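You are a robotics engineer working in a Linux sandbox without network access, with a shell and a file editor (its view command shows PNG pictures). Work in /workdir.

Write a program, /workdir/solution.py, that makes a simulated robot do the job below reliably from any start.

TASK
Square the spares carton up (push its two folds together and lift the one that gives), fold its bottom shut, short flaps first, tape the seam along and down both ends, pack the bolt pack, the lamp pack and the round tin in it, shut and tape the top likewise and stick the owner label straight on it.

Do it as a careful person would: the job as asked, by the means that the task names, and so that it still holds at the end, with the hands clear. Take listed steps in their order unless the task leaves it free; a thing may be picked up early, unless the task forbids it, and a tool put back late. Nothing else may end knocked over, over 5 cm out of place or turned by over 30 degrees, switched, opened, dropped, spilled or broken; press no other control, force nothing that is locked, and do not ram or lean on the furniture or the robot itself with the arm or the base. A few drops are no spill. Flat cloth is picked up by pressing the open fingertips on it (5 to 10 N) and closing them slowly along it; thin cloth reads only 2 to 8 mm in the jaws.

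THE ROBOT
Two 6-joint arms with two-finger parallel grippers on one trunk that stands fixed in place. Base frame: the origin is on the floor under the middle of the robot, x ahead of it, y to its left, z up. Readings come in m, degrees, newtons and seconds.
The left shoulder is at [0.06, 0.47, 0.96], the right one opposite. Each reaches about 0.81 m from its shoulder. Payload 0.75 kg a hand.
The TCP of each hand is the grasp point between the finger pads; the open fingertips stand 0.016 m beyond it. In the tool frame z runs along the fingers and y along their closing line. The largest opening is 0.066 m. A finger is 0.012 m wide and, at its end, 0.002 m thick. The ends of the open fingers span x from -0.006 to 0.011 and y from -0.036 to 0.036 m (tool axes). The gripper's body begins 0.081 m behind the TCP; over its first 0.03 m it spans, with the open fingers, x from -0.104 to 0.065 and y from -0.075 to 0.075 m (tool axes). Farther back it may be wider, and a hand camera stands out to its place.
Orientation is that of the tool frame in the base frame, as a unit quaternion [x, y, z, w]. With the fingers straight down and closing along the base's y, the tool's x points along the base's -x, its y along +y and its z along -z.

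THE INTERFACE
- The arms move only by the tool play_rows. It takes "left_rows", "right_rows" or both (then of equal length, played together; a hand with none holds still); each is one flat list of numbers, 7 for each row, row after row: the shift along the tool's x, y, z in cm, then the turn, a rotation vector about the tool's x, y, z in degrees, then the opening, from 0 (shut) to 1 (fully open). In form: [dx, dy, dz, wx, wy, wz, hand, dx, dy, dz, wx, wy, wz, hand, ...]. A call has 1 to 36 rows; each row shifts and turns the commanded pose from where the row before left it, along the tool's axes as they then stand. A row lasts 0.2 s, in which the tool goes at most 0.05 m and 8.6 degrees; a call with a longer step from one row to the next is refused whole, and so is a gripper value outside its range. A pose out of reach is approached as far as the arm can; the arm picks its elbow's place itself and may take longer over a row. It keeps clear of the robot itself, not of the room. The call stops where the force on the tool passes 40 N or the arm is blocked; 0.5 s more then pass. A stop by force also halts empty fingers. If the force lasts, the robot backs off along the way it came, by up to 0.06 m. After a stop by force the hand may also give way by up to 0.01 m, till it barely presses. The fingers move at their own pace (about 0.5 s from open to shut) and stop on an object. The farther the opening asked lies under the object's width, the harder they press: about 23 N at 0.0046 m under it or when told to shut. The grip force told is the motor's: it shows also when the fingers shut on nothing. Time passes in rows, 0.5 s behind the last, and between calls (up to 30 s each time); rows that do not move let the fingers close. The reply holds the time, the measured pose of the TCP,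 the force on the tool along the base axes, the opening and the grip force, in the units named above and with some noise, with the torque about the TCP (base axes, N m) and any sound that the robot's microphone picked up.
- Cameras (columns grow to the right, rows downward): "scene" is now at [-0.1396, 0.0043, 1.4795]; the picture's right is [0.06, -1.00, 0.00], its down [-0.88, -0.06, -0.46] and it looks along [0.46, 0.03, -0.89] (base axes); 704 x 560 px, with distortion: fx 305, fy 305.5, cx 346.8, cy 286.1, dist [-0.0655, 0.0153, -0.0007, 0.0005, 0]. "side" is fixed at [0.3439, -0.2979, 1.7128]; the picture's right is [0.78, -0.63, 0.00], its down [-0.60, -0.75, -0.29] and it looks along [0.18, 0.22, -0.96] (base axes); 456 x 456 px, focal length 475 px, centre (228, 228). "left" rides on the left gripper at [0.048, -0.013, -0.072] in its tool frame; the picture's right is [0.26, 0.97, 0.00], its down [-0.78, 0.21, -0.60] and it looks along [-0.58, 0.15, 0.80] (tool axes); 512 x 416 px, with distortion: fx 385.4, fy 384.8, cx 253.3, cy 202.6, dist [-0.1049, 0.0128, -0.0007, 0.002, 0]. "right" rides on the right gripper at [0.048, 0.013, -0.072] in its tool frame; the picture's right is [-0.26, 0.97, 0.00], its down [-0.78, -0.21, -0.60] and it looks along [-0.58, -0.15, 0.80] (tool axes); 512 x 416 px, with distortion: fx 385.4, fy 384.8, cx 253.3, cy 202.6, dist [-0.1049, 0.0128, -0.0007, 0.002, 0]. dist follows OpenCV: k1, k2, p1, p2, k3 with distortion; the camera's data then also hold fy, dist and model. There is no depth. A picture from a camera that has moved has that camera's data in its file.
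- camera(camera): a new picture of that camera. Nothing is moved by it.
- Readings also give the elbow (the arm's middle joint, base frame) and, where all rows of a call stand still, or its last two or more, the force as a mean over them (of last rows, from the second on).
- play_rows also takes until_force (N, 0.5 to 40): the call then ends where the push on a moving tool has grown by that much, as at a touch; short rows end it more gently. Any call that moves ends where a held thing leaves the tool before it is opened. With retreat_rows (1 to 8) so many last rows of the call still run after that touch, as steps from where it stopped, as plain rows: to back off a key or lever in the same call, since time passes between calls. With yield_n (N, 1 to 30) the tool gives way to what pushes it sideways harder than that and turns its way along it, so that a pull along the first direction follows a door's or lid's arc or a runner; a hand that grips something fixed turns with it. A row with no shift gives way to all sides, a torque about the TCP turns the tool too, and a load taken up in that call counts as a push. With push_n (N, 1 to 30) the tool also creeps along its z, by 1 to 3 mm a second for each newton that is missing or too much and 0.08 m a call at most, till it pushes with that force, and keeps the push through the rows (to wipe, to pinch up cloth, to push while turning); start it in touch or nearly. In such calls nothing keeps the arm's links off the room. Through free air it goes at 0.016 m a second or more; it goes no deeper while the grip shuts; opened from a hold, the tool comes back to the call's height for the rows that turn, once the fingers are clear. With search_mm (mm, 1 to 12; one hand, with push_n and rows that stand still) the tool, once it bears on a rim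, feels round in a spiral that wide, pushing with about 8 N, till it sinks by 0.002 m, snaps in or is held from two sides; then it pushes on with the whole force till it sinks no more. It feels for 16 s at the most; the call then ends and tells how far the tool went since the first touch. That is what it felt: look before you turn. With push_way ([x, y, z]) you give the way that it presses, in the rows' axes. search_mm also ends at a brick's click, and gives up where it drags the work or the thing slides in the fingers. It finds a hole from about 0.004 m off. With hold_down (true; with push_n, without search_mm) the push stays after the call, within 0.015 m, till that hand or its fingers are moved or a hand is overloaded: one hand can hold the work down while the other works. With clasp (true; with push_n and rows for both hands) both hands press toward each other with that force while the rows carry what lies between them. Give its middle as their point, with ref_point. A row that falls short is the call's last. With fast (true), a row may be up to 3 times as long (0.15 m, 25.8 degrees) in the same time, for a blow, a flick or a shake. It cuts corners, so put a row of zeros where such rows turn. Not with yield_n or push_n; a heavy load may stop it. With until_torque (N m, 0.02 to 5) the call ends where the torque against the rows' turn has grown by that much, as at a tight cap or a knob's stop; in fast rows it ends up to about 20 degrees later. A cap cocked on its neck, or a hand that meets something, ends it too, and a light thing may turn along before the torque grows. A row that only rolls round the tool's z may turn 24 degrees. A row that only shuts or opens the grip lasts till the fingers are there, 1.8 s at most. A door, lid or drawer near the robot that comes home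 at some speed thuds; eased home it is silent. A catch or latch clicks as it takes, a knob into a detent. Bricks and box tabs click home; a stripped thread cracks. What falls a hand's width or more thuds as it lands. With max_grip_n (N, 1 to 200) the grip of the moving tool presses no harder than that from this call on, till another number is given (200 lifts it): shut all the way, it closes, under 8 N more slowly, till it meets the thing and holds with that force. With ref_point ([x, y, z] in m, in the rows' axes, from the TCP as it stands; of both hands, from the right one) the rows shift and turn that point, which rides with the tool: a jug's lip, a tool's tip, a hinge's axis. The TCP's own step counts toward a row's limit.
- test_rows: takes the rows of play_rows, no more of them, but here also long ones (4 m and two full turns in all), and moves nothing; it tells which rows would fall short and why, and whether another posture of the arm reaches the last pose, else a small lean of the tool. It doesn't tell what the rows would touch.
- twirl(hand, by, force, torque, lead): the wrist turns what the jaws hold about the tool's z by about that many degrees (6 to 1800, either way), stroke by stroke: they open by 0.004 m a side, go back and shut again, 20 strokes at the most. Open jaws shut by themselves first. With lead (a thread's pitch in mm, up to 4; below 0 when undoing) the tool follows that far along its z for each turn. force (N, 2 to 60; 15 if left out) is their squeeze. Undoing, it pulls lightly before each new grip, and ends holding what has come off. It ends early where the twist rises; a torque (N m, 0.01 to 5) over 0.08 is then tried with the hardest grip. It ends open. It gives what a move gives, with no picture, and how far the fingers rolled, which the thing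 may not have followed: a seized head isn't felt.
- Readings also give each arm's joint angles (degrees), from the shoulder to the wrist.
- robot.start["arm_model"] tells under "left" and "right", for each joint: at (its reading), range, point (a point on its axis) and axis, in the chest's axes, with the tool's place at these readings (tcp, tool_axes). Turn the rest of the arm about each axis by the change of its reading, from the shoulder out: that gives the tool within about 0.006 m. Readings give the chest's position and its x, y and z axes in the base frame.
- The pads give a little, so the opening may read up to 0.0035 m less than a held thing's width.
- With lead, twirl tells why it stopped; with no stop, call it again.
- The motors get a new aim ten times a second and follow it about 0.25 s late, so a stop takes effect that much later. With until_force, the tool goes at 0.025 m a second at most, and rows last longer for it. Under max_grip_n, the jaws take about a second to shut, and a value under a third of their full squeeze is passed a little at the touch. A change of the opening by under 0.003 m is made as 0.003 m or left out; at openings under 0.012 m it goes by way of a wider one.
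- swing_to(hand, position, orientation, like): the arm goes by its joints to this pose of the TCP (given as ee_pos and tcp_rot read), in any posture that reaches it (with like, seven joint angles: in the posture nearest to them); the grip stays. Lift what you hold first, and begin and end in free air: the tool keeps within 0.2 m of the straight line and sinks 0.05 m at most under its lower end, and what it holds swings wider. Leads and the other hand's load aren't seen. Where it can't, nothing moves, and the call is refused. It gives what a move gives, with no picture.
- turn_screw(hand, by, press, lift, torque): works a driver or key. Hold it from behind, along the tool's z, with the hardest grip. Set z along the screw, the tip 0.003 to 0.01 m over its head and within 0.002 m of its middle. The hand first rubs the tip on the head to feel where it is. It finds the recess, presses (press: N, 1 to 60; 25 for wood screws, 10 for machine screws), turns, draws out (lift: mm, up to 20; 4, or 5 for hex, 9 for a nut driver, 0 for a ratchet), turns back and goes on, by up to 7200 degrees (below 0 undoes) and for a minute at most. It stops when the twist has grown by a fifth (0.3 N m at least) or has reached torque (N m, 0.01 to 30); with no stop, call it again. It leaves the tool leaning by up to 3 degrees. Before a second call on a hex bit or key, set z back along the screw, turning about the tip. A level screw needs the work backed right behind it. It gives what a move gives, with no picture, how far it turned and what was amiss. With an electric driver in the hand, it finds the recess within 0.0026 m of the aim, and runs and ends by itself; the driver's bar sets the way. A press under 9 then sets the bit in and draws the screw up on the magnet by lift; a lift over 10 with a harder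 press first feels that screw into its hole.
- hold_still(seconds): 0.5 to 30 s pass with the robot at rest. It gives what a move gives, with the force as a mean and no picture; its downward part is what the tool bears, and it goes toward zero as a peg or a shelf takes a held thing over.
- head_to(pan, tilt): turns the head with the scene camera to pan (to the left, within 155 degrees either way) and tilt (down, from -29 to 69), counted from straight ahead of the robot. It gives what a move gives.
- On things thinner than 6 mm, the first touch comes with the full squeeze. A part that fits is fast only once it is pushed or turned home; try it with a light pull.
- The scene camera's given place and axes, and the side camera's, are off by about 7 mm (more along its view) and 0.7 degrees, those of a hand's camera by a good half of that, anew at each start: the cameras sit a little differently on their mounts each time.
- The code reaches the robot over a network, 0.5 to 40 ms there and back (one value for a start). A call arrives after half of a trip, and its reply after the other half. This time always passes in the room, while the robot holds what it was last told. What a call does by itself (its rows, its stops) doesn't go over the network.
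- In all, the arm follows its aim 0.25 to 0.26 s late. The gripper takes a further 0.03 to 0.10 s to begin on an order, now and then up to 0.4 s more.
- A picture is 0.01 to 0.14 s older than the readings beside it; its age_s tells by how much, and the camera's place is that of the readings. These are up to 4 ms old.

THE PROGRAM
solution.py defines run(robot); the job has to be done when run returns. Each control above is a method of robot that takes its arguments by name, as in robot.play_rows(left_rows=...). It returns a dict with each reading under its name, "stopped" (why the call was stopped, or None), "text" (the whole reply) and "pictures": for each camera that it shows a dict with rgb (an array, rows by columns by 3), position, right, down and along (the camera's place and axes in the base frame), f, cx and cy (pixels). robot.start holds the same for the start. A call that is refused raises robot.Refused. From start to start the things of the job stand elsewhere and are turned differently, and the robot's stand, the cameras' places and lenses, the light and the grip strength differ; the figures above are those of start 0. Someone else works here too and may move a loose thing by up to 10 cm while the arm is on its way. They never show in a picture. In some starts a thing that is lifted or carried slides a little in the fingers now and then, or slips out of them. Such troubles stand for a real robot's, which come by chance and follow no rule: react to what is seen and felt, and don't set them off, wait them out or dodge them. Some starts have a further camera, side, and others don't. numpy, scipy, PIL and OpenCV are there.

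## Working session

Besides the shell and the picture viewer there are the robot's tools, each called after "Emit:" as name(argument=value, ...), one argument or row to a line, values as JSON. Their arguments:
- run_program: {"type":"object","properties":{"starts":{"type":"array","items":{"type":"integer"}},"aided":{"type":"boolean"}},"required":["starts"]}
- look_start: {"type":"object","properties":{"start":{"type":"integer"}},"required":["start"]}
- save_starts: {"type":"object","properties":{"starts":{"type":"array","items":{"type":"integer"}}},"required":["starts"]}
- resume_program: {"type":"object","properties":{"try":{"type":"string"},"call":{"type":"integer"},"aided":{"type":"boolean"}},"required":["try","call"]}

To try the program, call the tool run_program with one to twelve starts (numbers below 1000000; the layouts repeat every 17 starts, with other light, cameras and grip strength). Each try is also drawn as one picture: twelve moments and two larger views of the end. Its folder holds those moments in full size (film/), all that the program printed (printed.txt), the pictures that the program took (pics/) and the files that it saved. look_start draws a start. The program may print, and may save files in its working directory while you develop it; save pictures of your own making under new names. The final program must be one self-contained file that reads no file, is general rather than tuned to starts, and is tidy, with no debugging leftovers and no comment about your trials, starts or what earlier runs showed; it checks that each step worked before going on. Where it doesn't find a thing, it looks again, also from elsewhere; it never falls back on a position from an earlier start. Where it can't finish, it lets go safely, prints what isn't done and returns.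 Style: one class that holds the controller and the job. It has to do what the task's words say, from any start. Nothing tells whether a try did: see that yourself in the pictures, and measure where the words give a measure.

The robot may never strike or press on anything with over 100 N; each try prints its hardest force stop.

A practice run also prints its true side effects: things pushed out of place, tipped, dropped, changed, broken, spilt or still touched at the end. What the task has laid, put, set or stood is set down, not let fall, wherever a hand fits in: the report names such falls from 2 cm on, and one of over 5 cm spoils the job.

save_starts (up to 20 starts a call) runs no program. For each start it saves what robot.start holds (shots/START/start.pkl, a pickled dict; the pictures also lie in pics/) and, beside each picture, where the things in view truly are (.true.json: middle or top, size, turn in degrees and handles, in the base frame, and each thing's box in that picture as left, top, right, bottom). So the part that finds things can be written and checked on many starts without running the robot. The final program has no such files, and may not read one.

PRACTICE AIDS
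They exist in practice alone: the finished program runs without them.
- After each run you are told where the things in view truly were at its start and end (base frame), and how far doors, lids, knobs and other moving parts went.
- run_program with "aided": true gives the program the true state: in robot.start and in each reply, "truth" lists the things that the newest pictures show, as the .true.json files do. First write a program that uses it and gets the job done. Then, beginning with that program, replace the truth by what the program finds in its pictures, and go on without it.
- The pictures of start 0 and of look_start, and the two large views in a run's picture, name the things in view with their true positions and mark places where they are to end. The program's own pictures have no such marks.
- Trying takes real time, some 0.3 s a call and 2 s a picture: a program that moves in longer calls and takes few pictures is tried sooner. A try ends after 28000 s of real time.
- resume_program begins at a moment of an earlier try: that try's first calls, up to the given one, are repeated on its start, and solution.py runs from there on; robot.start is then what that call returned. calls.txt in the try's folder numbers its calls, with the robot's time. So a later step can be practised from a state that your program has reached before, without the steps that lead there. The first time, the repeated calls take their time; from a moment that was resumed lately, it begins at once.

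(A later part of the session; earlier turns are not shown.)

```bash
cd /workdir && sed -n 1240,1650p final.py
```

```text
    def on_table(self, spot, R, grip, toward, lift=0.0, push=(0, 0, 0)):
        """The waypoint with the fingertips on the table and their foremost low corner at a spot."""
        tips = np.vstack([finger[:4] for finger in finger_points(grip)]) @ R.T
        return way(spot - toward * (tips @ toward).max() + (lift - tips[:, 2].min()) * Z, R, grip, push)

    def stop_pose(self, fold, yaw, aside):
        """How the left hand can bear on the lower layer of the left fold: its axes, and where along the fold."""
        Q, options, points = rz(yaw), [], hand_skin(0.0)
        for roll, lean, back in itertools.product(range(0, 360, 15), range(20, 36, 3), range(-10, 41, 10)):
            R = ry(-back) @ rx(-lean) @ rz(roll) @ frame(-Z, Y)
            edges = np.vstack([finger[:8] for finger in finger_points(0.0)]) @ R.T
            foremost = edges[edges[:, 1].argmin()]
            height = foremost[2] - edges[:, 2].min()
            if 0.0015 < height < 0.0044:
                beyond = (points @ R.T - foremost)[points[:, 2] < -0.02]
                more = 98 - np.degrees(np.arctan2(beyond[:, 2], -beyond[:, 1])).min()
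                for along in (0.0, -0.012, -0.022, 0.012):
                    first = self.on_table(fold + Q @ [along, 0.008, 0], Q @ R, 0.0, -Q[:, 1])
                    last = self.on_table(aside + along * X, rx(-more) @ R, 0.0, -Y, 0.03)
                    middle = self.on_table(aside + along * X, R, 0.0, -Y)
                    ways = [moved(first, 0.09 * Z), first, middle, last, moved(middle, 0.07 * Y)]
                    cost = 0.1 * abs(along) + 1e-4 * more + 2 * abs(height - 0.003)
                    options.append((cost, ways, (ways, R, more, along)))
        return self.choose('left', options, [FURNITURE[1], *self.around('carton')])

    def pusher_pose(self, fold, yaw, along):
        """How the right hand's two fingers can bear on the top edge of the right fold."""
        Q, options = rz(yaw), []
        for side, lean, grip, shift in itertools.product((1, -1), (6, 0), (0.046, 0.03), (0.0, 0.008, -0.008)):
            at = np.clip(along + shift, grip / 2 - 0.042, 0.042 - grip / 2)
            R = rx(lean) @ frame(-Z, x=-side * Y)
            cost = 3e-4 * (6 - lean) + 0.002 * (side < 0) + 0.15 * (0.046 - grip) + 0.3 * abs(at - along)
            options.append((cost, [self.on_table(fold + Q @ [at, -LONG - SHORT - 0.012, 0], Q @ R, grip, Q[:, 1])],
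                            (R, grip, at)))
        return self.choose('right', options, self.around('carton'), 0.008)

    def feel_table(self, poses):
        """Sets the fingertips on the table and corrects the arms' height by what they read. Tells if they got there."""
        if self.move(speed=0.08, options=CAUTIOUS, **{hand: moved(w, 0.016 * Z) for hand, w in poses.items()}):
            return False
        self.settle(*poses)
        self.move(speed=0.02, **{hand: moved(w, -0.0025 * Z) for hand, w in poses.items()})
        if max(self.miss(hand)[2] for hand in poses) > 0.01:
            return False
        for hand in poses:
            arm, (p, R) = self.arm[hand], self.pose(hand)
            high = p[2] + (np.vstack(finger_points(self.width(hand))) @ R[2]).min() - TABLE
            arm.shift, arm.mount = arm.shift - high * Z, arm.mount - high * np.eye(6)[2]
        self.move(speed=0.02, **{hand: moved(w, 0.003 * Z) for hand, w in poses.items()})
        return True

    def beside_folds(self, by=O):
        """The waypoints that set a hand beside each fold of the flat carton, and how the hands are to push."""
        fold = self.box.p + by + self.box.R @ [(LONG + SHORT) / 2, 0, 0]
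        fold[2], yaw = TABLE, heading(self.box.R[:, 2])
        aside, Q = np.array([0.445, 0.05, TABLE]), rz(yaw)
        left, stop, more, along = self.stop_pose(fold, yaw, aside)
        pusher, grip, at = self.pusher_pose(fold, yaw, along)
        right = self.on_table(fold + Q @ [at, -LONG - SHORT - 0.012, 0], Q @ pusher, grip, Q[:, 1])
        return ({'left': left, 'right': [moved(right, 0.09 * Z), right]},
                (fold, yaw, aside), (stop, more, along), (pusher, grip, at))

    def hardest_push(self, w):
        """The force along the folds' line above which the right arm gives so far here that it counts as blocked."""
        q = self.solve('right', w.p, w.R)
        lead = self.lead('right', q, 0, 18 * self.box.R[:, 0]) - self.lead('right', q, 0, O)
        return 18 * 0.062 / np.linalg.norm(fk('right', q + lead)[0] - fk('right', q)[0])

    def room_beside(self, by):
        """The room of the flat carton and the hands beside its folds, were it shifted so far; less if too far out."""
        bodies = self.around('carton')
        room = gap(np.vstack([skin(corners_of(part), 0.03) for part in panels(self.box)]) + by, bodies)
        if room < 0.006:
            return room - 0.01
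        try:
            left, right = (ways[1] for ways in self.beside_folds(by)[0].values())
        except RuntimeError:
            return -0.05
        return min(room, 0.007 + 0.004 * (self.hardest_push(right) - 18),
                   *(gap(w.p + hand_skin(w.grip) @ w.R.T, bodies) for w in (left, right)))

    def make_room(self):
        """Drags the flat carton by its top until both hands have room beside its folds."""
        for _ in range(3):
            room, by = self.room_beside(O), O
            shifts = level_grid(0.39, 0.495, -0.1, 0.005, self.box.p[2], 0.015).reshape(-1, 3) - self.box.p
            for shift in sorted(shifts, key=np.linalg.norm):
                if room < 0.007:
                    room, by = max((room, by), (self.room_beside(shift) - 0.004, shift), key=lambda place: place[0])
            if not by.any():
                return
            tops = {}
            for hand in HANDS:
                spot = self.box.p + self.box.R @ [-0.14 * SIDE[hand], BOARD, 0]
                farther = max((O, by), key=lambda shift: np.linalg.norm(spot + shift - SHOULDER[hand]))
                upright = tip_way(spot + farther, frame(-Z, x=SHOULDER[hand] - spot), 0.04)
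                tops[hand] = moved(self.eased(hand, moved(upright, 0.05 * Z)), -0.05 * Z - farther)
            self.travel(**{hand: [moved(w, 0.04 * Z)] for hand, w in tops.items()})
            self.move(speed=0.04, **{hand: [w, way(w.p, w.R, push=-5 * Z), way(w.p + by, w.R, push=2 * unit(by) - 5 * Z)]
                                     for hand, w in tops.items()})
            self.move(**{hand: [moved(w, by), moved(w, by + 0.05 * Z)] for hand, w in tops.items()})
            self.box.p += by
            self.travel(left=None, right=None)
            self.find_carton()

    def push_folds(self, force, down):
        """Pushes the two folds together, lifts the right one and brings the walls upright."""
        goals, (fold, yaw, aside), (stop, more, along), (pusher, grip, at) = self.approach_carton(self.beside_folds)
        force = np.clip(self.hardest_push(goals['right'][1]), 17, force)
        sides = np.vstack(finger_points(grip)) @ pusher.T
        low, high = (rim[rim[:, 1].argmax()] * [0, 1, 1] for rim in (sides[:4], sides[4:8]))

        def hands(skew, push, shifted=0.0, leant=0.0, back=0.0, down=0.0):
            Q, spot = rz(yaw * (1 - shifted)), fold + shifted * (aside - fold) + back * Y
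            left = self.on_table(spot + Q @ [along, 0.002 * sin(skew), 0], Q @ rx(-more * leant) @ stop, 0.0, -Q[:, 1],
                                 0.03 * leant + 0.003 * (down == 0), Q @ [0, -0.85 * push, -down])
            edge = [at, -LONG - SHORT * cos(skew) - 0.002 * sin(skew), 2 * BOARD + SHORT * sin(skew)]
            touch = low + unit(high - low) * np.interp(skew, (10, 40), (0.009, 0.012))
            return left, way(spot + Q @ (edge - touch), Q @ pusher, grip, Q @ [0, push, 0])

        def go(steps, speed):
            left, right = zip(*steps)
            return self.move(left=list(left), right=list(right), speed=speed)

        def opens():
            go([hands(2, 0), hands(2, 0, down=down)] + [hands(2, f, down=down) for f in np.linspace(4, force, 5)], 0.02)
            if self.miss('left')[2] > 0.003:
                return False
            go([hands(a, force, down=down) for a in (6, 10)], 0.015)
            if np.linalg.norm(self.miss('right') - self.miss('left')) > 0.02:
                return False
            go([hands(a, np.interp(a, (10, 16, 25, 40, 55), (force, 12, 8, 5, 3)), down=down) for a in range(13, 56, 3)],
               0.06)
            self.box = lying(fold, yaw, 55)
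            return self.locate_carton(self.look('scene'), skews=(2, 55)) and self.box.skew > 35

        if self.feel_table({hand: ways[1] for hand, ways in goals.items()}) and opens():
            go([hands(55, 2), hands(55, 2, 1), hands(60, 2, 1, 0.3)], 0.06)
            go([hands(a, 2, 1, min(1.0, (a - 50) / 30)) for a in range(65, 91, 5)], 0.07)
            go([hands(a, 1, 1, np.clip((a - 50) / 30, 0, 1), 0.07 * min(1.0, (90 - a) / 50)) for a in range(85, 29, -5)],
               0.07)
            self.box = lying(aside + 0.07 * Y, 0.0, 28.0)
        self.move(left=[self.shifted('left', by) for by in (O, O, [0, 0.005, 0.1])],
                  right=[self.shifted('right', by) for by in (O, [0, -0.015, 0.025], [0, -0.02, 0.1])])

    def square_up(self):
        for force, down in ((18, 4), (19, 7), (21, 9), (22, 10)):
            self.make_room()
            self.push_folds(force, down)
            self.find_carton(skews=(2, 15, 28, 40))
            if self.box.skew > 15:
                return
            self.box.skew = 2.0
            self.travel(left=None, right=None)
            self.find_carton()
        raise RuntimeError('the carton does not open')

    def flap_grip(self, box, k, fold, slant, side, grip=None, depth=0.03):
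        """The waypoint that holds upper flap k by its edge, the hand slanted in the flap's plane."""
        w = flap(box, k, fold)
        R = frame(w.along * sin(slant) - w.reach * cos(slant), y=side * w.face)
        return tip_way(w.hinge + w.reach * (FLAP - depth), R, grip)

    def standing_up(self):
        """The waypoints that take the lying tube by its upper bottom flap and stand it on end, bottom up."""
        box = carton(self.box.p, self.box.R @ rx(180), 180 - self.box.skew)
        hinge = wall(box, 3).hinge
        offset = box.R[:, 0] * ((box.p - hinge) @ box.R[:, 0] - 0.01)
        hinge, yaw = hinge + offset, heading(-box.R[:, 2])
        goal = np.array([self.depth + 0.055, -0.05, TABLE + FLAP + HIGH + 0.001])
        options = []
        for side, slant, bend in itertools.product((1, -1), (22, 30, 38), (35, 42, 50)):
            hold = moved(self.flap_grip(box, 3, -bend, slant, side, JAW, 0.036), offset)
            under = moved(hold, -min(0.038, hold.p[2] - TABLE - 0.05) * Z)

            def carried(to, tilt):
                turn = ry(tilt) @ rz(-yaw)
                return way(to + turn @ (hold.p - hinge), turn @ hold.R)

            ways = [moved(under, 0.045 * box.R[:, 2] + 0.06 * Z), moved(under, 0.045 * box.R[:, 2]), under, hold,
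                    carried(hinge + 0.1 * Z, 10)]
            ways += [carried(goal + [x, 0, z], 90 - bend) for x, z in ((-0.12, 0.06), (-0.02, 0.04), (-0.015, 0.014), (0, 0))]
            options.append((1e-4 * (slant - 22) + 3e-4 * (bend - 35), ways, ways))
        return [{'right': self.choose('right', options, [FURNITURE[1], *self.around('carton')])}]

    def stand_up(self):
        self.travel(left=None, right=None)
        for _ in range(3):
            self.find_carton(skews=(15, 28, 40))
            ways = self.approach_carton(self.standing_up)[0]['right']
            self.move(right=ways[1], speed=0.1)
            self.settle('right')
            self.move(right=ways[2:4], speed=0.06)
            self.jaws(right=0.0)
            if self.width('right') > 0.0015:
                break
            self.move(right=ways[3::-1], speed=0.08)
        else:
            raise RuntimeError("the lying carton's flap cannot be taken")
        self.move(right=ways[4:6], speed=0.1)
        self.move(right=ways[6:], speed=0.06)
        self.jaws(right=0.04)
        self.move(right=moved(ways[-1], -0.06 * ways[-1].R[:, 2]))
        self.box = carton([self.depth, -0.04, TABLE + FLAP + HIGH / 2], rz(90), 145)
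        self.find_carton(skews=(125, 135, 145, 155))

    def pinch(self, box, hold, fold=0.0):
        """The waypoint of a hand that pinches an upper flap, given as (flap, place along it, slant, side)."""
        k, along, slant, side = hold
        return moved(self.flap_grip(box, k, fold, slant, side, 0.0, 0.033), along * wall(box, k).along)

    def leading(self, places, stages):
        """The waypoints that pinch two flaps, given as (flap, place along it, slants, sides), and lead the carton."""
        box, holds, ways = self.box, {}, {}
        path = [box, *(carton(stage.p + 0.007 * Z, stage.R, stage.skew) for stage in (box, *stages)), stages[-1]]
        for hand, (k, along, slants, sides) in places.items():
            options = []
            for side, slant, bend in itertools.product(sides, slants, (0, 10)):
                held = [self.pinch(stage, (k, along, slant, side), -bend) for stage in path]
                held = [self.eased(hand, moved(held[0], 0.055 * Z, JAW)), moved(held[0], 0, JAW), *held[1:]]
                cost = 1e-4 * (abs(slant) + 3 * bend)
                options.append((cost, held, (held, (k, along, slant, side))))
            ways[hand], holds[hand] = self.choose(hand, options, [])
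        return ways, holds

    def lead_by_flaps(self, places, stages):
        """Leads the carton through stages by two opposite flaps, and returns how they are held."""
        for _ in range(3):
            ways, holds = self.approach_carton(lambda: self.leading(places, stages))
            self.settle(*HANDS, within=0.003)
            self.move(speed=0.08, **{hand: w[1] for hand, w in ways.items()})
            self.jaws(left=0.0, right=0.0)
            if min(map(self.width, HANDS)) > 0.0015:
                self.move(speed=0.08, **{hand: w[2:] for hand, w in ways.items()})
                self.box = carton(stages[-1].p, stages[-1].R, stages[-1].skew, self.box.flaps)
                return holds
            self.let_go(*HANDS)
            self.travel(left=None, right=None)
            self.find_carton(skews=[self.box.skew + more for more in (-10, 0, 10)])
        raise RuntimeError("the carton's flaps cannot be taken")

    def let_go(self, *hands):
        """Opens the jaws and draws them off a flap."""
        self.jaws(**{hand: 0.04 for hand in hands})
        self.move(**{hand: self.eased(hand, self.shifted(hand, 0.055 * unit(Z - self.aim(hand)[1][:, 2])))
                     for hand in hands})

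    def true_up(self):
        """Bends the corners past square, so that they stay square."""
        places = {hand: (k, 0.0, range(-24, 25, 8), (1, -1)) for hand, k in zip(HANDS, (0, 2))}
        past = 28.0
        for _ in range(3):
            self.lead_by_flaps(places, [carton([self.depth - 0.01, -0.015, self.box.p[2]], rz(90), skew)
                                        for skew in (90, past, 90)])
            self.let_go(*HANDS)
            self.find_carton(skews=(80, 90, 100))
            if abs(self.box.skew - 90) < 8:
                return
            past = max(15.0, past - (self.box.skew - 90)) if self.box.skew > 90 else 140.0
        raise RuntimeError('the carton does not stay square')

    def turn_carton(self, x, y, yaw):
        return self.lead_by_flaps({'left': (3, 0.082, (-45, -30, -15), (1, -1)), 'right': (1, 0.075, (0,), (-1,))},
                                  [carton([x, y, self.box.p[2]], rz(yaw))])

    # ------------------------------------------------------ folding the flaps

    def flap_push(self, k, fold, R, grip, radius, aside=0.0, force=0.0):
        """The waypoint at which the fingers bear on the outside of upper flap k, a tip so far from its crease."""
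        w = flap(self.box, k, fold)
        radius -= abs(R[:, 1] @ w.reach) * grip / 2
        points = (finger_skin(grip) - TIP * Z) @ R.T
        over = points[(0.02 < points @ w.reach + radius) & (points @ w.reach + radius < FLAP)]
        spot = w.hinge + w.reach * radius + w.along * aside + w.face * (BOARD / 2 - (over @ w.face).min())
        return tip_way(spot, R, grip, -force * w.face)

    def folding_short(self):
        """The waypoints that fold both short flaps past level, each hand pushing against the other."""
        ways = {}
        for hand, k in (('left', 0), ('right', 2)):
            out, arc = wall(self.box, k).out, []
            for fold in (-15, 0, 15, 30, 50, 70, 90, 110, 126):
                lean = np.interp(fold, (0, 90, 130), (32, 15, 6))
                R = frame(-Z * cos(lean) - out * sin(lean), x=-out)
                arc.append(self.flap_push(k, fold, R, 0.056, 0.056, force=2.0 * (fold > 0)))
            ways[hand] = [self.eased(hand, moved(arc[0], 0.05 * Z))] + arc
        return [ways]

    def fold_short_flaps(self):
        """Folds both short flaps; a hand that lands on a long flap's edge backs off and tries beside it."""
        arcs, aside = self.approach_carton(self.folding_short)[0], dict.fromkeys(HANDS, -0.004)
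        self.settle(*HANDS, within=0.003)
        for blind in (1, -2, 3, 0):
            ways = {hand: [way(w.p + aside[hand] * X, w.R, w.grip, w.push) for w in arc] for hand, arc in arcs.items()}
            stopped = self.move(speed=0.06, **{hand: w[1:] for hand, w in ways.items()})
            stuck = [hand for hand in HANDS if self.miss(hand)[2] > 0.012 or stopped and f'{hand} hand' in self.reply['text']]
            for hand in stuck:
                aside[hand] += 0.007 * (blind if stopped else -np.sign(self.miss(hand)[0]))
            self.move(speed=0.1, **{hand: [moved(back, 0) for back in w[-2:0 if stuck else 3:-1]]
                                    for hand, w in ways.items()})
            if not stuck:
                self.box.flaps[0, [0, 2]] = 62
                return
        raise RuntimeError('a short flap does not go down')

    def astride(self, hold, lean, grip, inside, height, push=(0, 0, 0)):
        """The waypoint of a hand astride an upper flap, by the place of the outer fingertip from the crease."""
        k, along, slant, side = hold
        w = flap(self.box, k, lean)
        R = frame(w.along * sin(slant) - w.reach * cos(slant), y=side * w.face)
        spot = w.hinge + along * w.along - inside * w.out + height * Z - w.face * grip / 2
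        low = min((R @ [x, 0, 0] for x in (-0.002, 0.009)), key=lambda corner: corner[2])
        return tip_way(spot - low, R, grip, push)

    def outer_push(self, hold, fold, lean, grip, force, radius=0.06):
        """The waypoint at which the outer finger of a hand astride a flap pushes it in."""
        return self.astride(hold, lean, grip, radius * sin(fold) - 0.002 * cos(fold),
                            radius * cos(fold) + 0.002 * sin(fold), -force * flap(self.box, hold[0], fold).face)

    def crease_left_flap(self):
        """Squeezes the left short flap against its wall, so that it springs back no higher than level."""
        options = []
        for side, slant, along in itertools.product((1, -1), (8, 12, 16), (0.008, 0.016, 0.024)):
            hold = (0, -side * along, -side * slant, side)
            ways = [self.astride(hold, lean, JAW, -0.02, height)
                    for lean, height in ((-12, 0.1), (-5, 0.03), (0, 0.0), (0, -0.028))]
            options.append((1e-4 * slant, ways, (ways, hold)))
        ways, hold = self.choose('left', options, panels(self.box)[5:8:2], 0.01)
        self.travel(right=None, left=ways)
        self.settle('left', within=0.003)
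        self.move(speed=0.07, left=ways[1:] + [self.astride(hold, 0, grip, -0.002 - 4 * grip ** 2, -0.028)
                                               for grip in np.linspace(0.06, 0.0, 9)])
        self.jaws(left=0.0)
        self.move(speed=0.08, left=[self.astride(hold, 0, grip, -0.006, -0.028) for grip in (0.02, 0.035, 0.05)]
                  + [moved(w, 0, 0.05) for w in ways[2::-1]])
        self.box.flaps[0, 0] = 90

    def fold_over_edge(self, hand, k, along):
        """Folds a long flap with the inner finger of the open hand; the outer one ends on the wall, as a stop."""
        def arc(R, start=0, force=8):
            ways = [self.flap_push(k, fold, R, JAW, 0.054 - start / 6000, along, (force - fold / 45) * (fold > start))
                    for fold in (start - 12, *range(start, 91, 15))]
            return [moved(ways[0], 0.045 * Z), *ways, way(ways[-1].p, R, push=-8 * Z)]

        w, options = flap(self.box, k, -34), []
        for side, slant in itertools.product((1, -1), range(-36, 37, 9)):
            ways = arc(frame(w.along * sin(slant) - w.reach * cos(slant), y=side * w.face))
            options.append((1e-4 * abs(slant), ways, ways))
        first = ways = self.choose(hand, options, self.other_arm(hand) + self.around('carton'))
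        self.travel(**{hand: ways})
        for _ in range(3):
            self.settle(hand, within=0.003)
            stuck = self.move(speed=0.06, **{hand: ways[1:]}) or self.miss(hand)[2] > 0.008
            if not stuck and self.miss(hand) @ w.out < 0.03:
                self.box.flaps[0, k] = 90
                return first[:-1]
            ways = arc(first[0].R, 30, 6) if stuck else arc(first[0].R, 0, 11)
            self.move(speed=0.06, **{hand: [way(self.pose(hand)[0] + 0.02 * (w.out + Z), first[0].R), ways[0]]})
        raise RuntimeError('a long flap does not go down')

    def fold_long_flaps(self, left, right):
        """With both long flaps pinched: folds them over the short ones, and leaves a left finger on each."""
        self.let_go('left')
        self.jaws(right=0.026)
        self.box.flaps[0, 2] = 90
        for _ in range(3):
            self.move(speed=0.05, right=[self.astride(right, 0, 0.026, -0.004, height) for height in (0.05, -0.01)])
            if np.linalg.norm(self.miss('right')) < 0.015:
                break
            self.move(speed=0.05, right=self.shifted('right', 0.05 * Z))
            self.locate_carton(self.look('scene'))
        first = self.fold_over_edge('left', 3, -0.06)
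        self.move(right=self.eased('right', self.astride(right, 0, 0.026, -0.012, 0.11)))
        second = self.fold_over_edge('right', 1, 0.06)
        self.move(speed=0.08, left=[moved(w, 0) for w in first[-2:3:-1]])
        self.box.flaps[0, 3] = 45
        self.hold_flaps((30, 45, 60, 75, 90))
        self.move(right=moved(second[3], 0.015 * Z))

    def hold_flaps(self, folds):
        """Pushes the left long flap down through these folds, until a left finger bears on each long flap."""
        ways = [self.outer_push((3, 0.03, -42, 1), fold, 0, 0.055, max(0, fold - 45) / 7.5, 0.06) for fold in folds]
        self.travel(left=[moved(ways[0], 0.03 * Z)] + ways)
        self.move(speed=0.06, left=ways + [way(ways[-1].p, ways[-1].R, push=-8 * Z)])
        self.move(left=way(ways[-1].p, ways[-1].R, push=-np.clip(34 - self.force('left')[2], 6, 15) * Z))
        self.box.flaps[0] = 90
        if np.linalg.norm(self.miss('left')) > 0.016:
            raise RuntimeError('the long flaps do not lie shut')

    def shut(self):
        """Folds the upper flaps shut, the short ones first; the left hand stays on them."""
        self.fold_short_flaps()
        self.locate_carton(self.look('scene'))
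        self.crease_left_flap()
        self.locate_carton(self.look('scene'))
        self.fold_long_flaps(**self.turn_carton(0.418, -0.05, SEAM))

    # ----------------------------------------------------------------- taping

    def gun_ways(self, spot, held):
        """The waypoints that reach the lying gun by a spot of its handle and raise it on its head, and the hand's swivel.

        On the way to the third one the gun turns in the jaws, until the fingers lean along the handle by `held`."""
        gun, options = self.things['gun'], []
        for tilt, swivel in itertools.product((0, 6, 12, 20), range(0, -43, -2)):
            G = rz(swivel) @ gun.R
            hold = way(gun.p + gun.R @ spot, G @ gun_grip(spot, tilt).R, 0.05)
            ways = [moved(hold, 0.08 * Z), hold]
            for share, over in ((0, 0), (0.33, 0), (0.67, 0), (1, 0), (1.4, 0.05)):
                pitch = held - tilt + share * (64 - held + tilt)
                p = hold.p - G[:, 0] * max(0, hold.p[0] - 0.47) * min(1, pitch / 64)
```

```bash
cd /workdir && sed -n 1650,2042p final.py
```

```text
                p = hold.p - G[:, 0] * max(0, hold.p[0] - 0.47) * min(1, pitch / 64)
                p[2] = TABLE - 0.002 + over - ((GUN_SKIN - spot) @ ry(pitch)[2]).min()
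                ways.append(way(p, rz(-50 * share) @ G @ ry(pitch) @ gun_grip(spot, held).R, 0.0))
            options.append((1e-4 * abs(swivel) + 2e-4 * tilt, ways, (ways, swivel)))
        return self.choose('right', options, self.around('gun'), 0.008)

    def carry_gun(self, spot, tilt):
        """Notes how the hand sits on the gun."""
        arm = self.arm['right']
        grip = self.gun_grip = gun_grip(spot, tilt)
        arm.load = (GUN_MASS, (GUN_BALANCE - grip.p) @ grip.R)
        arm.held, arm.nose = (GUN_SKIN - grip.p) @ grip.R, (ROLLER - grip.p) @ grip.R

    def leave_gun(self, ways, spot):
        """Lets go of the lying gun, held by a spot of its handle, and notes its place."""
        self.jaws(200, right=0.05)
        self.move(right=ways[0])
        G = rz(heading(np.cross(Z, ways[1].R[:, 1])))
        self.things['gun'] = way(ways[1].p - G @ spot, G)

    def take_gun(self):
        """Takes the gun with the fingers leant along its handle, so that they can keep it from twisting.

        If it lies far from any heading that the wrist can take, a first grip turns it."""
        tilt, spot = 35 if self.box.p[2] > TABLE + HIGH else 41, GUN_GRIP - 0.018 * X
        if self.gun_ways(GUN_GRIP, tilt)[1] < -20:
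            self.leave_gun(self.grasp('right', 'gun', lambda: self.gun_ways(spot, tilt), 0.022, 200)[0], spot)
        ways, _ = self.grasp('right', 'gun', lambda: self.gun_ways(GUN_GRIP, tilt), 0.022, 10)
        self.locate_carton(self.look('scene'))
        self.arm['right'].load = (GUN_MASS / 2, O)
        self.move(right=ways[2], speed=0.06)
        self.jaws(200, right=0.0)
        self.carry_gun(GUN_GRIP, tilt)
        self.move(right=ways[3:], speed=0.08)

    def see_gun_in_hand(self):
        """Looks how the gun has settled in the jaws; it never slides back into them."""
        (p, R), grip, view = self.pose('right'), self.gun_grip, self.look('scene')

        def model(x):
            return [p + (part - x[:3]) @ gun_grip(x[:3], x[3]).R @ R.T for part in KINDS['gun'].parts]

        sight = (view, coloured(view, KINDS['gun'].colours), view.free)
        x, quality = max((fit_outline([sight], model, [*grip.p, grip.tilt + more], (0.008, 0.001, 0.004, 8))
                          for more in (5, 15, -5)), key=lambda fit: fit[1])
        if quality > 0.4:
            self.carry_gun([np.clip(x[0], -0.07, min(grip.p[0] - 0.003, -0.053)), *x[1:3]], x[3])

    def put_gun_back(self):
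        ways, _ = self.gun_ways(self.gun_grip.p, self.gun_grip.tilt)
        self.travel(but=('gun',), right=ways[:1:-1])
        self.move(right=ways[-2:1:-1], speed=0.08)
        self.unload('right')
        self.move(right=moved(ways[1], 0, 0.0), speed=0.06, options={'max_grip_n': 10})
        self.leave_gun(ways, self.gun_grip.p)

    def roller_at(self, along, height, lean, push=(0, 0), across=0.0):
        """The waypoint that sets the gun's roller over the seam, its handle leant the way of the run.

        A push on an end of the carton twists the gun about the fingers, so the hand turns that much against it."""
        run, grip = self.box.R[:, 0], self.gun_grip
        G = frame(np.cross(Z, run), x=-Z * cos(lean) - run * sin(lean))
        spot = self.box.p + self.box.R @ [along, across, HIGH / 2 + BOARD / 2 + height]
        return way(spot + G @ (grip.p - ROLLER), G @ grip.R @ rz(2.4 * push[0]), None, push[0] * run + push[1] * Z)

    def roll(self, *stops, speed=0.04):
        """Takes the roller through stops given as for roller_at. Tells whether the gun is then untwisted."""
        self.move(speed=speed, spin=22, right=[self.roller_at(*stop) for stop in stops])
        return self.width('right') < 0.0227

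    def stray(self):
        """How far the pressed roller lies beside the seam; the twist that takes it there also spreads the jaws."""
        return np.interp(self.width('right'), (0.0228, 0.0236, 0.0256, 0.0265), (-0.014, -0.002, 0.011, 0.016))

    def start_tape(self, force):
        """Lays the tape up the far end and onto the top, clear of the step where the long flaps end.

        With the roller on the top, the hand's height tells how far the gun stands out of it."""
        r, far = ROLLER_RADIUS, -LONG / 2 - BOARD - ROLLER_RADIUS
        beside = [(far - 0.02, 0.035, 24), (far - 0.02, -0.005, 16), (far - 0.015, -0.056, 8)]
        self.travel(but=('gun',), right=[self.roller_at(*stop) for stop in
                                         (*beside, (far, r, 0), (-far, r, 15), (-far, -0.06, 52))])
        self.see_gun_in_hand()
        self.roll(*beside, speed=0.1)
        self.settle('right')
        self.roll((far, -0.056, 8, (1, 0)), (far, -0.054, 14, (force, 0)))
        across = -self.stray()
        self.roll((far, -0.054, 14, (force, 0), across), (far, -0.01, 17, (force, 0), across))
        self.roll((far - 0.012, -0.002, 8), (far - 0.006, r + 0.016, 4))
        self.see_gun_in_hand()
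        if not any(self.roll((far - 0.006, r + over, 4), (far + 0.027, r + over, 0), (far + 0.034, r, 0, (0.5, -6)))
                   for over in (0.016, 0.032)):
            raise RuntimeError('the gun catches on the carton')
        longer = np.clip(self.miss('right')[2] + 0.0015, -0.012, 0.022)
        self.carry_gun(self.gun_grip.p - longer * X, self.gun_grip.tilt)
        self.roll((far + 0.036, r, 0, (0.5, -7)), (-0.035, r, 0, (0.5, -7)))

    def end_tape(self, force):
        """Lays the tape on to the near end and down it, and cuts it with the blade."""
        r, near = ROLLER_RADIUS, LONG / 2 + BOARD + ROLLER_RADIUS
        self.roll((near - 0.042, r, 4, (0.5, -7)), (near - 0.02, r, 12, (0, -4)), speed=0.05)
        if not any(self.roll((near + out - 0.01, r + out - 0.01, 35), (near + out, 0.002, 52), (near + out, -0.026, 56))
                   for out in (0.01, 0.024)):
            raise RuntimeError('the gun catches on the carton')
        self.roll((near, -0.027, 56, (-1, 0)), (near, -0.034, 50, (-force, 0)))
        press = ((-force, 0), -self.stray())
        self.roll((near, -0.032, 50, *press), (near, -0.022, 50, *press))
        self.roll((near, -0.062, 49, *press), speed=0.03)
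        for lean in (42, 37, 32, 27):
            self.roll((near + 3e-4 * (42 - lean), -0.062, lean, (-4.5, 0), press[1]))
            if 'snap' in self.sounds:
                break
        self.roll((near + 0.04, -0.052, 40), (near + 0.05, 0.04, 20), speed=0.08)

    def tape_seam(self, force):
        """Rolls the tape up the far end, along the seam and down the near end, pressing on the ends with this force."""
        self.start_tape(force)
        w = flap(self.box, 3, -42)
        rest = self.flap_push(3, 90, frame(w.along * sin(-20) - w.reach * cos(-20), y=w.face), 0.0, 0.03, 0.02)
        self.move(speed=0.08, left=[self.shifted('left', 0.015 * Z), moved(rest, 0.015 * Z), rest,
                                    way(rest.p, rest.R, push=-12 * Z)])
        self.end_tape(force)

    def tape_gaps(self):
        """Looks at the seam and both ends, and names those where the tape's line looks like the board beside it."""
        def spots(along, down):
            line = np.column_stack(np.broadcast_arrays(along, 0.0, (HIGH + BOARD) / 2 - down))
            return self.box.p + (line + np.outer((-0.009, 0.009, -0.05, 0.05), Y)[:, None]) @ self.box.R.T

        end, downs, scene = LONG / 2 + BOARD, np.linspace(0.012, 0.034, 6), self.look('scene')
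        eyes = [self.box.p + self.box.R @ [-0.21, across, 0.15] for across in (0.12, 0.16, 0.08)]
        far, gaps = self.inspect('right', spots(-end, downs).mean((0, 1)), eyes), []
        for part, view, points in (('the seam', scene, spots(np.linspace(-0.11, 0.11, 23), 0.0)),
                                   ('the near end', scene, spots(end, downs)), ('the far end', far, spots(-end, downs))):
            tint = tints(view, points)
            change = np.linalg.norm(tint[:2, None] - tint[None, 2:], axis=-1).max(1).mean(0)
            if (change < 0.07).mean() > 0.2:
                gaps.append(part)
        return gaps

    def tape(self):
        """Tapes the flaps that the left hand holds shut and puts the gun back; once more if tape is missing."""
        for again in range(3):
            if again:
                self.travel(right=None)
                self.find('gun', hands=('right',))
            if not self.arm['left'].push.any():
                self.hold_flaps((70, 90))
            try:
                self.take_gun()
                self.tape_seam(5.0 + again / 2)
            except RuntimeError:
                if len(self.arm['right'].held) or again == 2:
                    raise
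                self.release('right')
                continue
            self.move(left=self.shifted('left', [0, 0.03, 0.05]))
            self.put_gun_back()
            self.travel(left=None)
            self.find_carton()
            if not self.tape_gaps():
                return
        raise RuntimeError('the tape does not cover the seam and both ends')

    # ------------------------------------------------ turning over and packing

    def clasp(self, box, k, spot, tilt, force, off=0.0, twist=0.0):
        """The waypoint of an open hand with its fingertips on long wall k and its camera toward the wall's middle."""
        w = wall(box, k)
        toward = -np.sign(spot[2]) * box.R @ ry(twist) @ Z
        R = frame(toward * sin(tilt) - w.out * cos(tilt), x=toward)
        off += BOARD / 2 - min(x * R[:, 0] @ w.out for x in (-0.002, 0.009))
        return tip_way(w.p + box.R @ spot + off * w.out, R, JAW, -force * w.out + 0.06 * force * Z)

    def rolled(self, roll, lift):
        """The carton, shut at one end, rolled so far from standing on its flaps and so high over the table."""
        box = carton(np.zeros(3), rz(175) @ ry(-roll), 90, [[90] * 4, [0] * 4])
        corners = np.vstack([corners_of(part) for part in panels(box)])
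        box.p = np.array([self.depth - 0.01, -0.05, 0]) - (corners.min(0) + corners.max(0)) / 2
        box.p[2] = TABLE + lift - corners[:, 2].min()
        return box

    def turn_over(self, force=8.0):
        """Clasps the carton between the fingertips and rolls it onto its end, and then onto its bottom."""
        first, second = np.array([0.03, 0, 0.01]), np.array([0.03, 0, -0.033])
        box, side, done = self.box, self.rolled(90, -0.002), self.rolled(180, -0.002)
        steps = [[(box, first, 16, 0, 0.02)], [(box, first, 10, 0), (box, first, 10, force)],
                 [(carton(box.p + 0.02 * Z, box.R), first, 10, force)]
                 + [(self.rolled(roll, 0.02), first, 10 - roll / 9, force) for roll in range(0, 91, 15)],
                 [(side, first, 0, force), (side, first, 0, 0), (side, first, 0, 0, 0.015)],
                 [(side, first, 0, 0, 0.015, 90), (side, second, 0, 0, 0.015)],
                 [(side, second, 0, 0), (side, second, 0, force)],
                 [(self.rolled(roll, 0.02), second, roll / 8 - 11.25, force) for roll in range(90, 181, 15)],
                 [(done, second, 11, force), (done, second, 11, 0), (done, second, 20, 0, 0.012)],
                 [(self.rolled(180, 0.06), second, 35, 0, 0.03)]]
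        ways = [{hand: [self.clasp(stage, k, *rest) for stage, *rest in step] for hand, k in zip(HANDS, (3, 1))}
                for step in steps]
        self.travel(**{hand: [w for step in ways for w in step[hand]] for hand in HANDS})
        self.settle(*HANDS, within=0.003)
        for step, speed in zip(ways[1:], (0.03, 0.08, 0.04, 0.1, 0.03, 0.08, 0.04, 0.1)):
            self.move(speed=speed, spin=400 * speed, **step)
        self.box = carton(done.p + 0.002 * Z, done.R @ ry(180), 90, done.flaps[::-1])
        self.find_carton()

    def taking(self, hand, name, grip):
        """The waypoints that reach one of the goods on the table and lift it."""
        thing, options = self.things[name], []
        for turn, swivel in itertools.product(range(0, 360, 30 if name == 'round tin' else 180), range(-22, 23, 2)):
            Q = thing.R @ rz(turn + swivel)
            hold = way(thing.p + Q @ grip.p, Q @ grip.R, JAW)
            ways = [moved(hold, 0.06 * Z), hold, moved(hold, 0.08 * Z)]
            options.append((0.002 * (1 + Q[0, 0]) + 5e-4 * abs(swivel), ways, [ways]))
        return self.choose(hand, options, [FURNITURE[1], *self.around(name)])

    def put_in(self, name):
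        """Takes a thing gently by its sides and sets it down in the carton, the hand leant so that it fits in.

        Tells whether it is then seen there."""
        size, lowered, set_down = GOODS[name]
        hand, tin = HANDS[int(self.things[name].p[1] < 0)], name == 'round tin'
        grip = tip_way([0.0 if tin else 0.04 - size[0] / 2, 0, size[2] / 2 - 0.014],
                       ry(33) @ frame(-Z, x=-X) if tin else ry(27) @ frame(-Z, x=X))
        taken, = self.grasp(hand, name, lambda: self.taking(hand, name, grip), size[1] - 0.001, 10)
        arm = self.arm[hand]
        arm.held, arm.load = (skin(slab(*size)) - grip.p) @ grip.R, (0.05, O)
        arm.back = [moved(taken[2], 0, 0.0), moved(taken[1], 0, 0.0)]
        del self.things[name]
        self.move(speed=0.08, **{hand: arm.back[0]})

        def lowering():
            Q = self.box.R @ rz(0 if tin else 90)
            floor = self.box.p + self.box.R @ [0, 0 if tin else -0.035, size[2] - 0.014 - (LOW - BOARD) / 2]
            return {hand: [tip_way(floor + self.box.R @ [along, 0, height], Q @ grip.R) for along, height in (
                (0.0, 0.2), (lowered, 0.13), (lowered, 0.007), (set_down, 0.004), (set_down, -0.001))]}, Q

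        goals, Q = self.approach_carton(lowering)
        ways = goals[hand]
        self.settle(hand)
        self.move(speed=0.08, **{hand: ways[1]})
        self.move(speed=0.08, options=CAUTIOUS, **{hand: ways[2]})
        if self.pose(hand)[0][2] > ways[2].p[2] + 0.025:
            raise RuntimeError(f'the {name} does not go down into the carton')
        self.move(speed=0.03, **{hand: ways[3:]})
        self.unload(hand)
        self.jaws(200, **{hand: size[1] + 0.006})
        self.move(speed=0.1, **{hand: [moved(ways[3], 0.026 * Z), moved(ways[2], 0.043 * Z)]})
        close = self.look(hand)
        self.move(speed=0.1, **{hand: ways[1::-1]})
        self.travel(**{hand: None})
        top = ways[-1].p + (level_grid(*np.outer(size[:2], (-0.35, 0.35)).ravel(), size[2] / 2, 0.005) - grip.p) @ Q.T
        return max(showing(view, KINDS[name].colours, top) for view in (close, self.look('scene'))) > 0.2

    def pack(self, name):
        """Turns the open carton across the table if it stands otherwise, and puts one of the goods in."""
        for _ in range(3):
            if np.linalg.norm(self.box.p[:2] - (0.415, 0.005)) > 0.025 or abs(heading(self.box.R[:, 0]) - 90) > 8:
                self.turn_carton(0.415, 0.005, 90)
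                self.let_go(*HANDS)
                self.travel(left=None, right=None)
                self.find_carton()
            self.find(name)
            try:
                done = self.put_in(name)
            except RuntimeError:
                self.stand_clear()
                done = False
            self.find_carton()
            if done:
                return
        raise RuntimeError(f'the {name} does not get into the carton')

    def pack_all(self):
        for name in GOODS:
            self.pack(name)

    # ------------------------------------------------------------- labelling

    def on_label(self, along, across, height):
        """A spot by its place from the middle of where the label belongs: lengthwise, beside the seam."""
        return self.box.p + self.box.R @ [along, 0.042 + across, (HIGH + BOARD) / 2 + height]

    def laying(self, side):
        """The waypoints that bring the hanging label's free end onto the carton and lower the rest about it."""
        return [way(self.on_label(0.1125 * cos(slope) - 0.057, 0, 0.1125 * sin(slope) + lift),
                    self.box.R @ rz(180) @ ry(tilt) @ frame(X, y=side * Z), 0.0)
                for slope, tilt, lift in ((37, 25, 0.03), (37, 25, 0), (28, 24, 0), (19, 24, 0), (10, 24, 0))]

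    def peeling(self):
        """The waypoints that pinch the label where it stands out from the feeder and peel it off; which way round."""
        label, options = self.things['label'], []
        for side in (1, -1):
            R = label.R @ ry(25) @ frame(X, y=side * Z)
            hold = tip_way(label.p + label.R @ [-0.041, 0, -0.002], R, 0.03)
            ways = [moved(hold, -0.035 * R[:, 2] - 0.008 * Z), hold, moved(hold, label.R @ [-0.03, 0, 0.075], 0.0),
                    moved(hold, label.R @ [-0.03, 0, 0.13], 0.0)]
            options.append((0.0, ways + self.laying(side), (ways + self.laying(side), side)))
        return self.choose('left', options, [*FURNITURE, *self.around('label', 'feeder', 'carton')])

    def take_label(self):
        """Peels the label off and brings it over the carton. Returns which way round the hand holds it."""
        for _ in range(3):
            self.find('label')
            ways, side = self.approach('left', 'label', self.peeling, 'scene')
            label = self.things['label']
            if self.move(left=ways[:2], speed=0.05, options=CAUTIOUS):
                self.move(left=ways[0], speed=0.05)
            else:
                self.jaws(left=0.0)
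                self.move(left=ways[2:4], speed=0.05)
                self.move(left=self.laying(side)[0], speed=0.12)
                left_over = label.p + level_grid(-0.04, 0.04, -0.025, 0.025, 0.0, 0.005) @ label.R.T
                if showing(self.look('scene'), {'white': 1.0}, left_over) < 0.3:
                    del self.things['label']
                    return side
            self.travel(left=None)
        raise RuntimeError('the label does not come off its feeder')

    def dab(self, along, across, height=0.0, force=0.0):
        """The waypoint of the right hand's two fingertips on the label."""
        R = self.box.R @ rx(-24) @ frame(-Z, x=Y)
        return tip_way(self.on_label(along, across, height) - 0.009 * R[:, 0], R, 0.03, -force * Z)

    def stick_label(self, side):
        ways = self.laying(side)
        self.settle('left')
        self.move(left=ways[1], speed=0.03)
        self.move(left=ways[2:], speed=0.03)
        self.travel(right=[self.dab(-0.03, 0, 0.03)])
        self.move(right=[self.dab(-0.03, 0), self.dab(-0.03, 0, force=10)], speed=0.04)
        self.move(left=self.shifted('left', 0, 0.012))
        self.move(left=[self.shifted('left', self.box.R @ by) for by in ([0.03, 0, 0], [0.05, 0, 0.03])], speed=0.03)
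        self.travel(left=None)
        self.move(speed=0.06, right=[self.dab(-0.03, 0, 0.008)] + [
            self.dab(along, across, height, force)
            for across, along in itertools.product((0, 0.022, -0.022), (-0.03, -0.015, 0.015, 0.032))
            for height, force in ((0.008, 0), (0, 6), (0, 12), (0, 12), (0, 12), (0.008, 0), (0.008, 0))])
        self.move(right=self.shifted('right', 0.05 * Z))

    def label(self):
        self.travel(left=None, right=None)
        self.stick_label(self.take_label())
        self.travel(left=None, right=None)
        self.find_carton()
        spot, seam, view = self.on_label(0, 0, 0), heading(self.box.R[:, 0]), self.look('scene')
        x, quality = match([(view, coloured(view, {'white': 1.0}), outline_mask(view, corners_of(body(
            self.box.p, self.box.R, (LONG + 0.02, SHORT + 0.02, HIGH + 0.02)))))], placing(KINDS['label'].parts, spot[2]),
                           [*spot[:2], seam], [(seam + turn,) for turn in range(-30, 31, 10)], (0.02, 0.02, 8))
        if quality < 0.5 or abs(wrap(x[2] - seam, 180)) > 5:
            raise RuntimeError('the label is not seen to lie straight on the carton')

    # ---------------------------------------------------------------- the job

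    def stand_clear(self):
        """Puts what the hands hold back where it was taken, lets go of all else and parks the arms."""
        for hand, arm in self.arm.items():
            if len(arm.held) or np.abs(arm.q - PARKED).max() > 5:
                self.move(**{hand: self.shifted(hand, O)})
                if not len(arm.held):
                    self.release(hand)
                    continue
                self.move(speed=0.08, **{hand: self.eased(hand, self.shifted(hand, 0.1 * Z))})
                if arm.load[0] == GUN_MASS:
                    self.put_gun_back()
                else:
                    self.travel(**{hand: arm.back[:1]})
                    self.move(speed=0.05, **{hand: arm.back})
                    self.release(hand)
        self.travel(left=None, right=None)

    def work(self):
        """Does the steps of the job in their order; where one fails, lets go and tells what is not done."""
        steps = [('looking the table over', self.survey, self.take_stock),
                 ('squaring the carton up', self.square_up, self.stand_up, self.true_up),
                 ('folding the bottom shut', self.shut), ('taping the bottom', self.tape),
                 ('packing', self.turn_over, self.pack_all),
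                 ('folding the top shut', self.shut), ('taping the top', self.tape), ('labelling', self.label)]
        for k, (_, *parts) in enumerate(steps):
            try:
                for part in parts:
                    part()
            except Exception as trouble:
                print(f'Stopped, as {trouble}. Not done:', ', '.join(step[0] for step in steps[k:]))
                return self.give_up()

    def give_up(self):
        try:
            self.stand_clear()
        except Exception as trouble:
            print(f'The hands are not clear, as {trouble}.')


def run(robot):
    Packer(robot).work()
```

```bash
cd /workdir && awk 'length>120 {print FILENAME":"FNR": "$0}' src/*.py | grep -v "self.note("; grep -n "self.note(" src/*.py | awk 'length>175' | head; python3 - <<'E'
import ast,re
s=open('final.py').read(); t=ast.parse(s)
names=[n.name for n in ast.walk(t) if isinstance(n,(ast.FunctionDef,))]
for n in t.body:
    if isinstance(n,ast.Assign):
        names+= [x.id for x in ast.walk(n.targets[0]) if isinstance(x,ast.Name)]
print([n for n in names if len(re.findall(r'\b'+n+r'\b',s))<2])
for f in ast.walk(t):
    if isinstance(f,ast.FunctionDef):
        st={x.id for x in ast.walk(f) if isinstance(x,ast.Name) and isinstance(x.ctx,ast.Store)}|{a.arg for a in f.args.args}
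        ld={x.id for x in ast.walk(f) if isinstance(x,ast.Name) and isinstance(x.ctx,ast.Load)}
        u=st-ld-{'_','self'}
        if u: print(f.name,u)
E
```

```text
src/c_xfind.py:30:                 [body((0.07, 0, 0), I, (0.17, 0.125, 0.058)), body((-0.085, -0.017, -0.006), I, (0.136, 0.024, 0.046))]),
src/c_xfind.py:184:     """The carton on the table at a given x and y, with a further turn, a corner angle and further folds of the flaps."""
src/d_motion.py:87:             parts = 1 + int(max(max(np.linalg.norm(d) / 0.049, np.linalg.norm(w) / 8.5) for _, d, w, _ in moves.values()))
src/d_motion.py:153:         """Plays one hand's path; where the wrist is nearly straight, rows leave its way open, so it goes by its joints."""
src/h_square.py:103:             self.move(speed=0.04, **{hand: [w, way(w.p, w.R, push=-5 * Z), way(w.p + by, w.R, push=2 * unit(by) - 5 * Z)]
src/h_square.py:139:             go([hands(a, np.interp(a, (10, 16, 25, 40, 55), (force, 12, 8, 5, 3)), down=down) for a in range(13, 56, 3)],
src/h_square.py:149:             go([hands(a, 1, 1, np.clip((a - 50) / 30, 0, 1), 0.07 * min(1.0, (90 - a) / 50)) for a in range(85, 29, -5)],
src/h_square.py:191:             ways += [carried(goal + [x, 0, z], 90 - bend) for x, z in ((-0.12, 0.06), (-0.02, 0.04), (-0.015, 0.014), (0, 0))]
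src/i_fold.py:93:             stuck = [hand for hand in HANDS if self.miss(hand)[2] > 0.012 or stopped and f'{hand} hand' in self.reply['text']]
src/j_tape.py:5:         """The waypoints that reach the lying gun by a spot of its handle and raise it on its head, and the hand's swivel.
src/j_tape.py:156:                                    ('the near end', scene, spots(end, downs)), ('the far end', far, spots(-end, downs))):
src/l_label.py:78:             self.box.p, self.box.R, (LONG + 0.02, SHORT + 0.02, HIGH + 0.02)))))], placing(KINDS['label'].parts, spot[2]),
src/g_find.py:32:        self.note(f'  {name} by {view.camera}: {(x * [1000, 1000, 1]).round(1)} q {quality:.2f} c {coloured(view, vivid)[inside].sum() / max(1, inside.sum()):.2f}', None)
['__init__']
fold_long_flaps {'left'}
```

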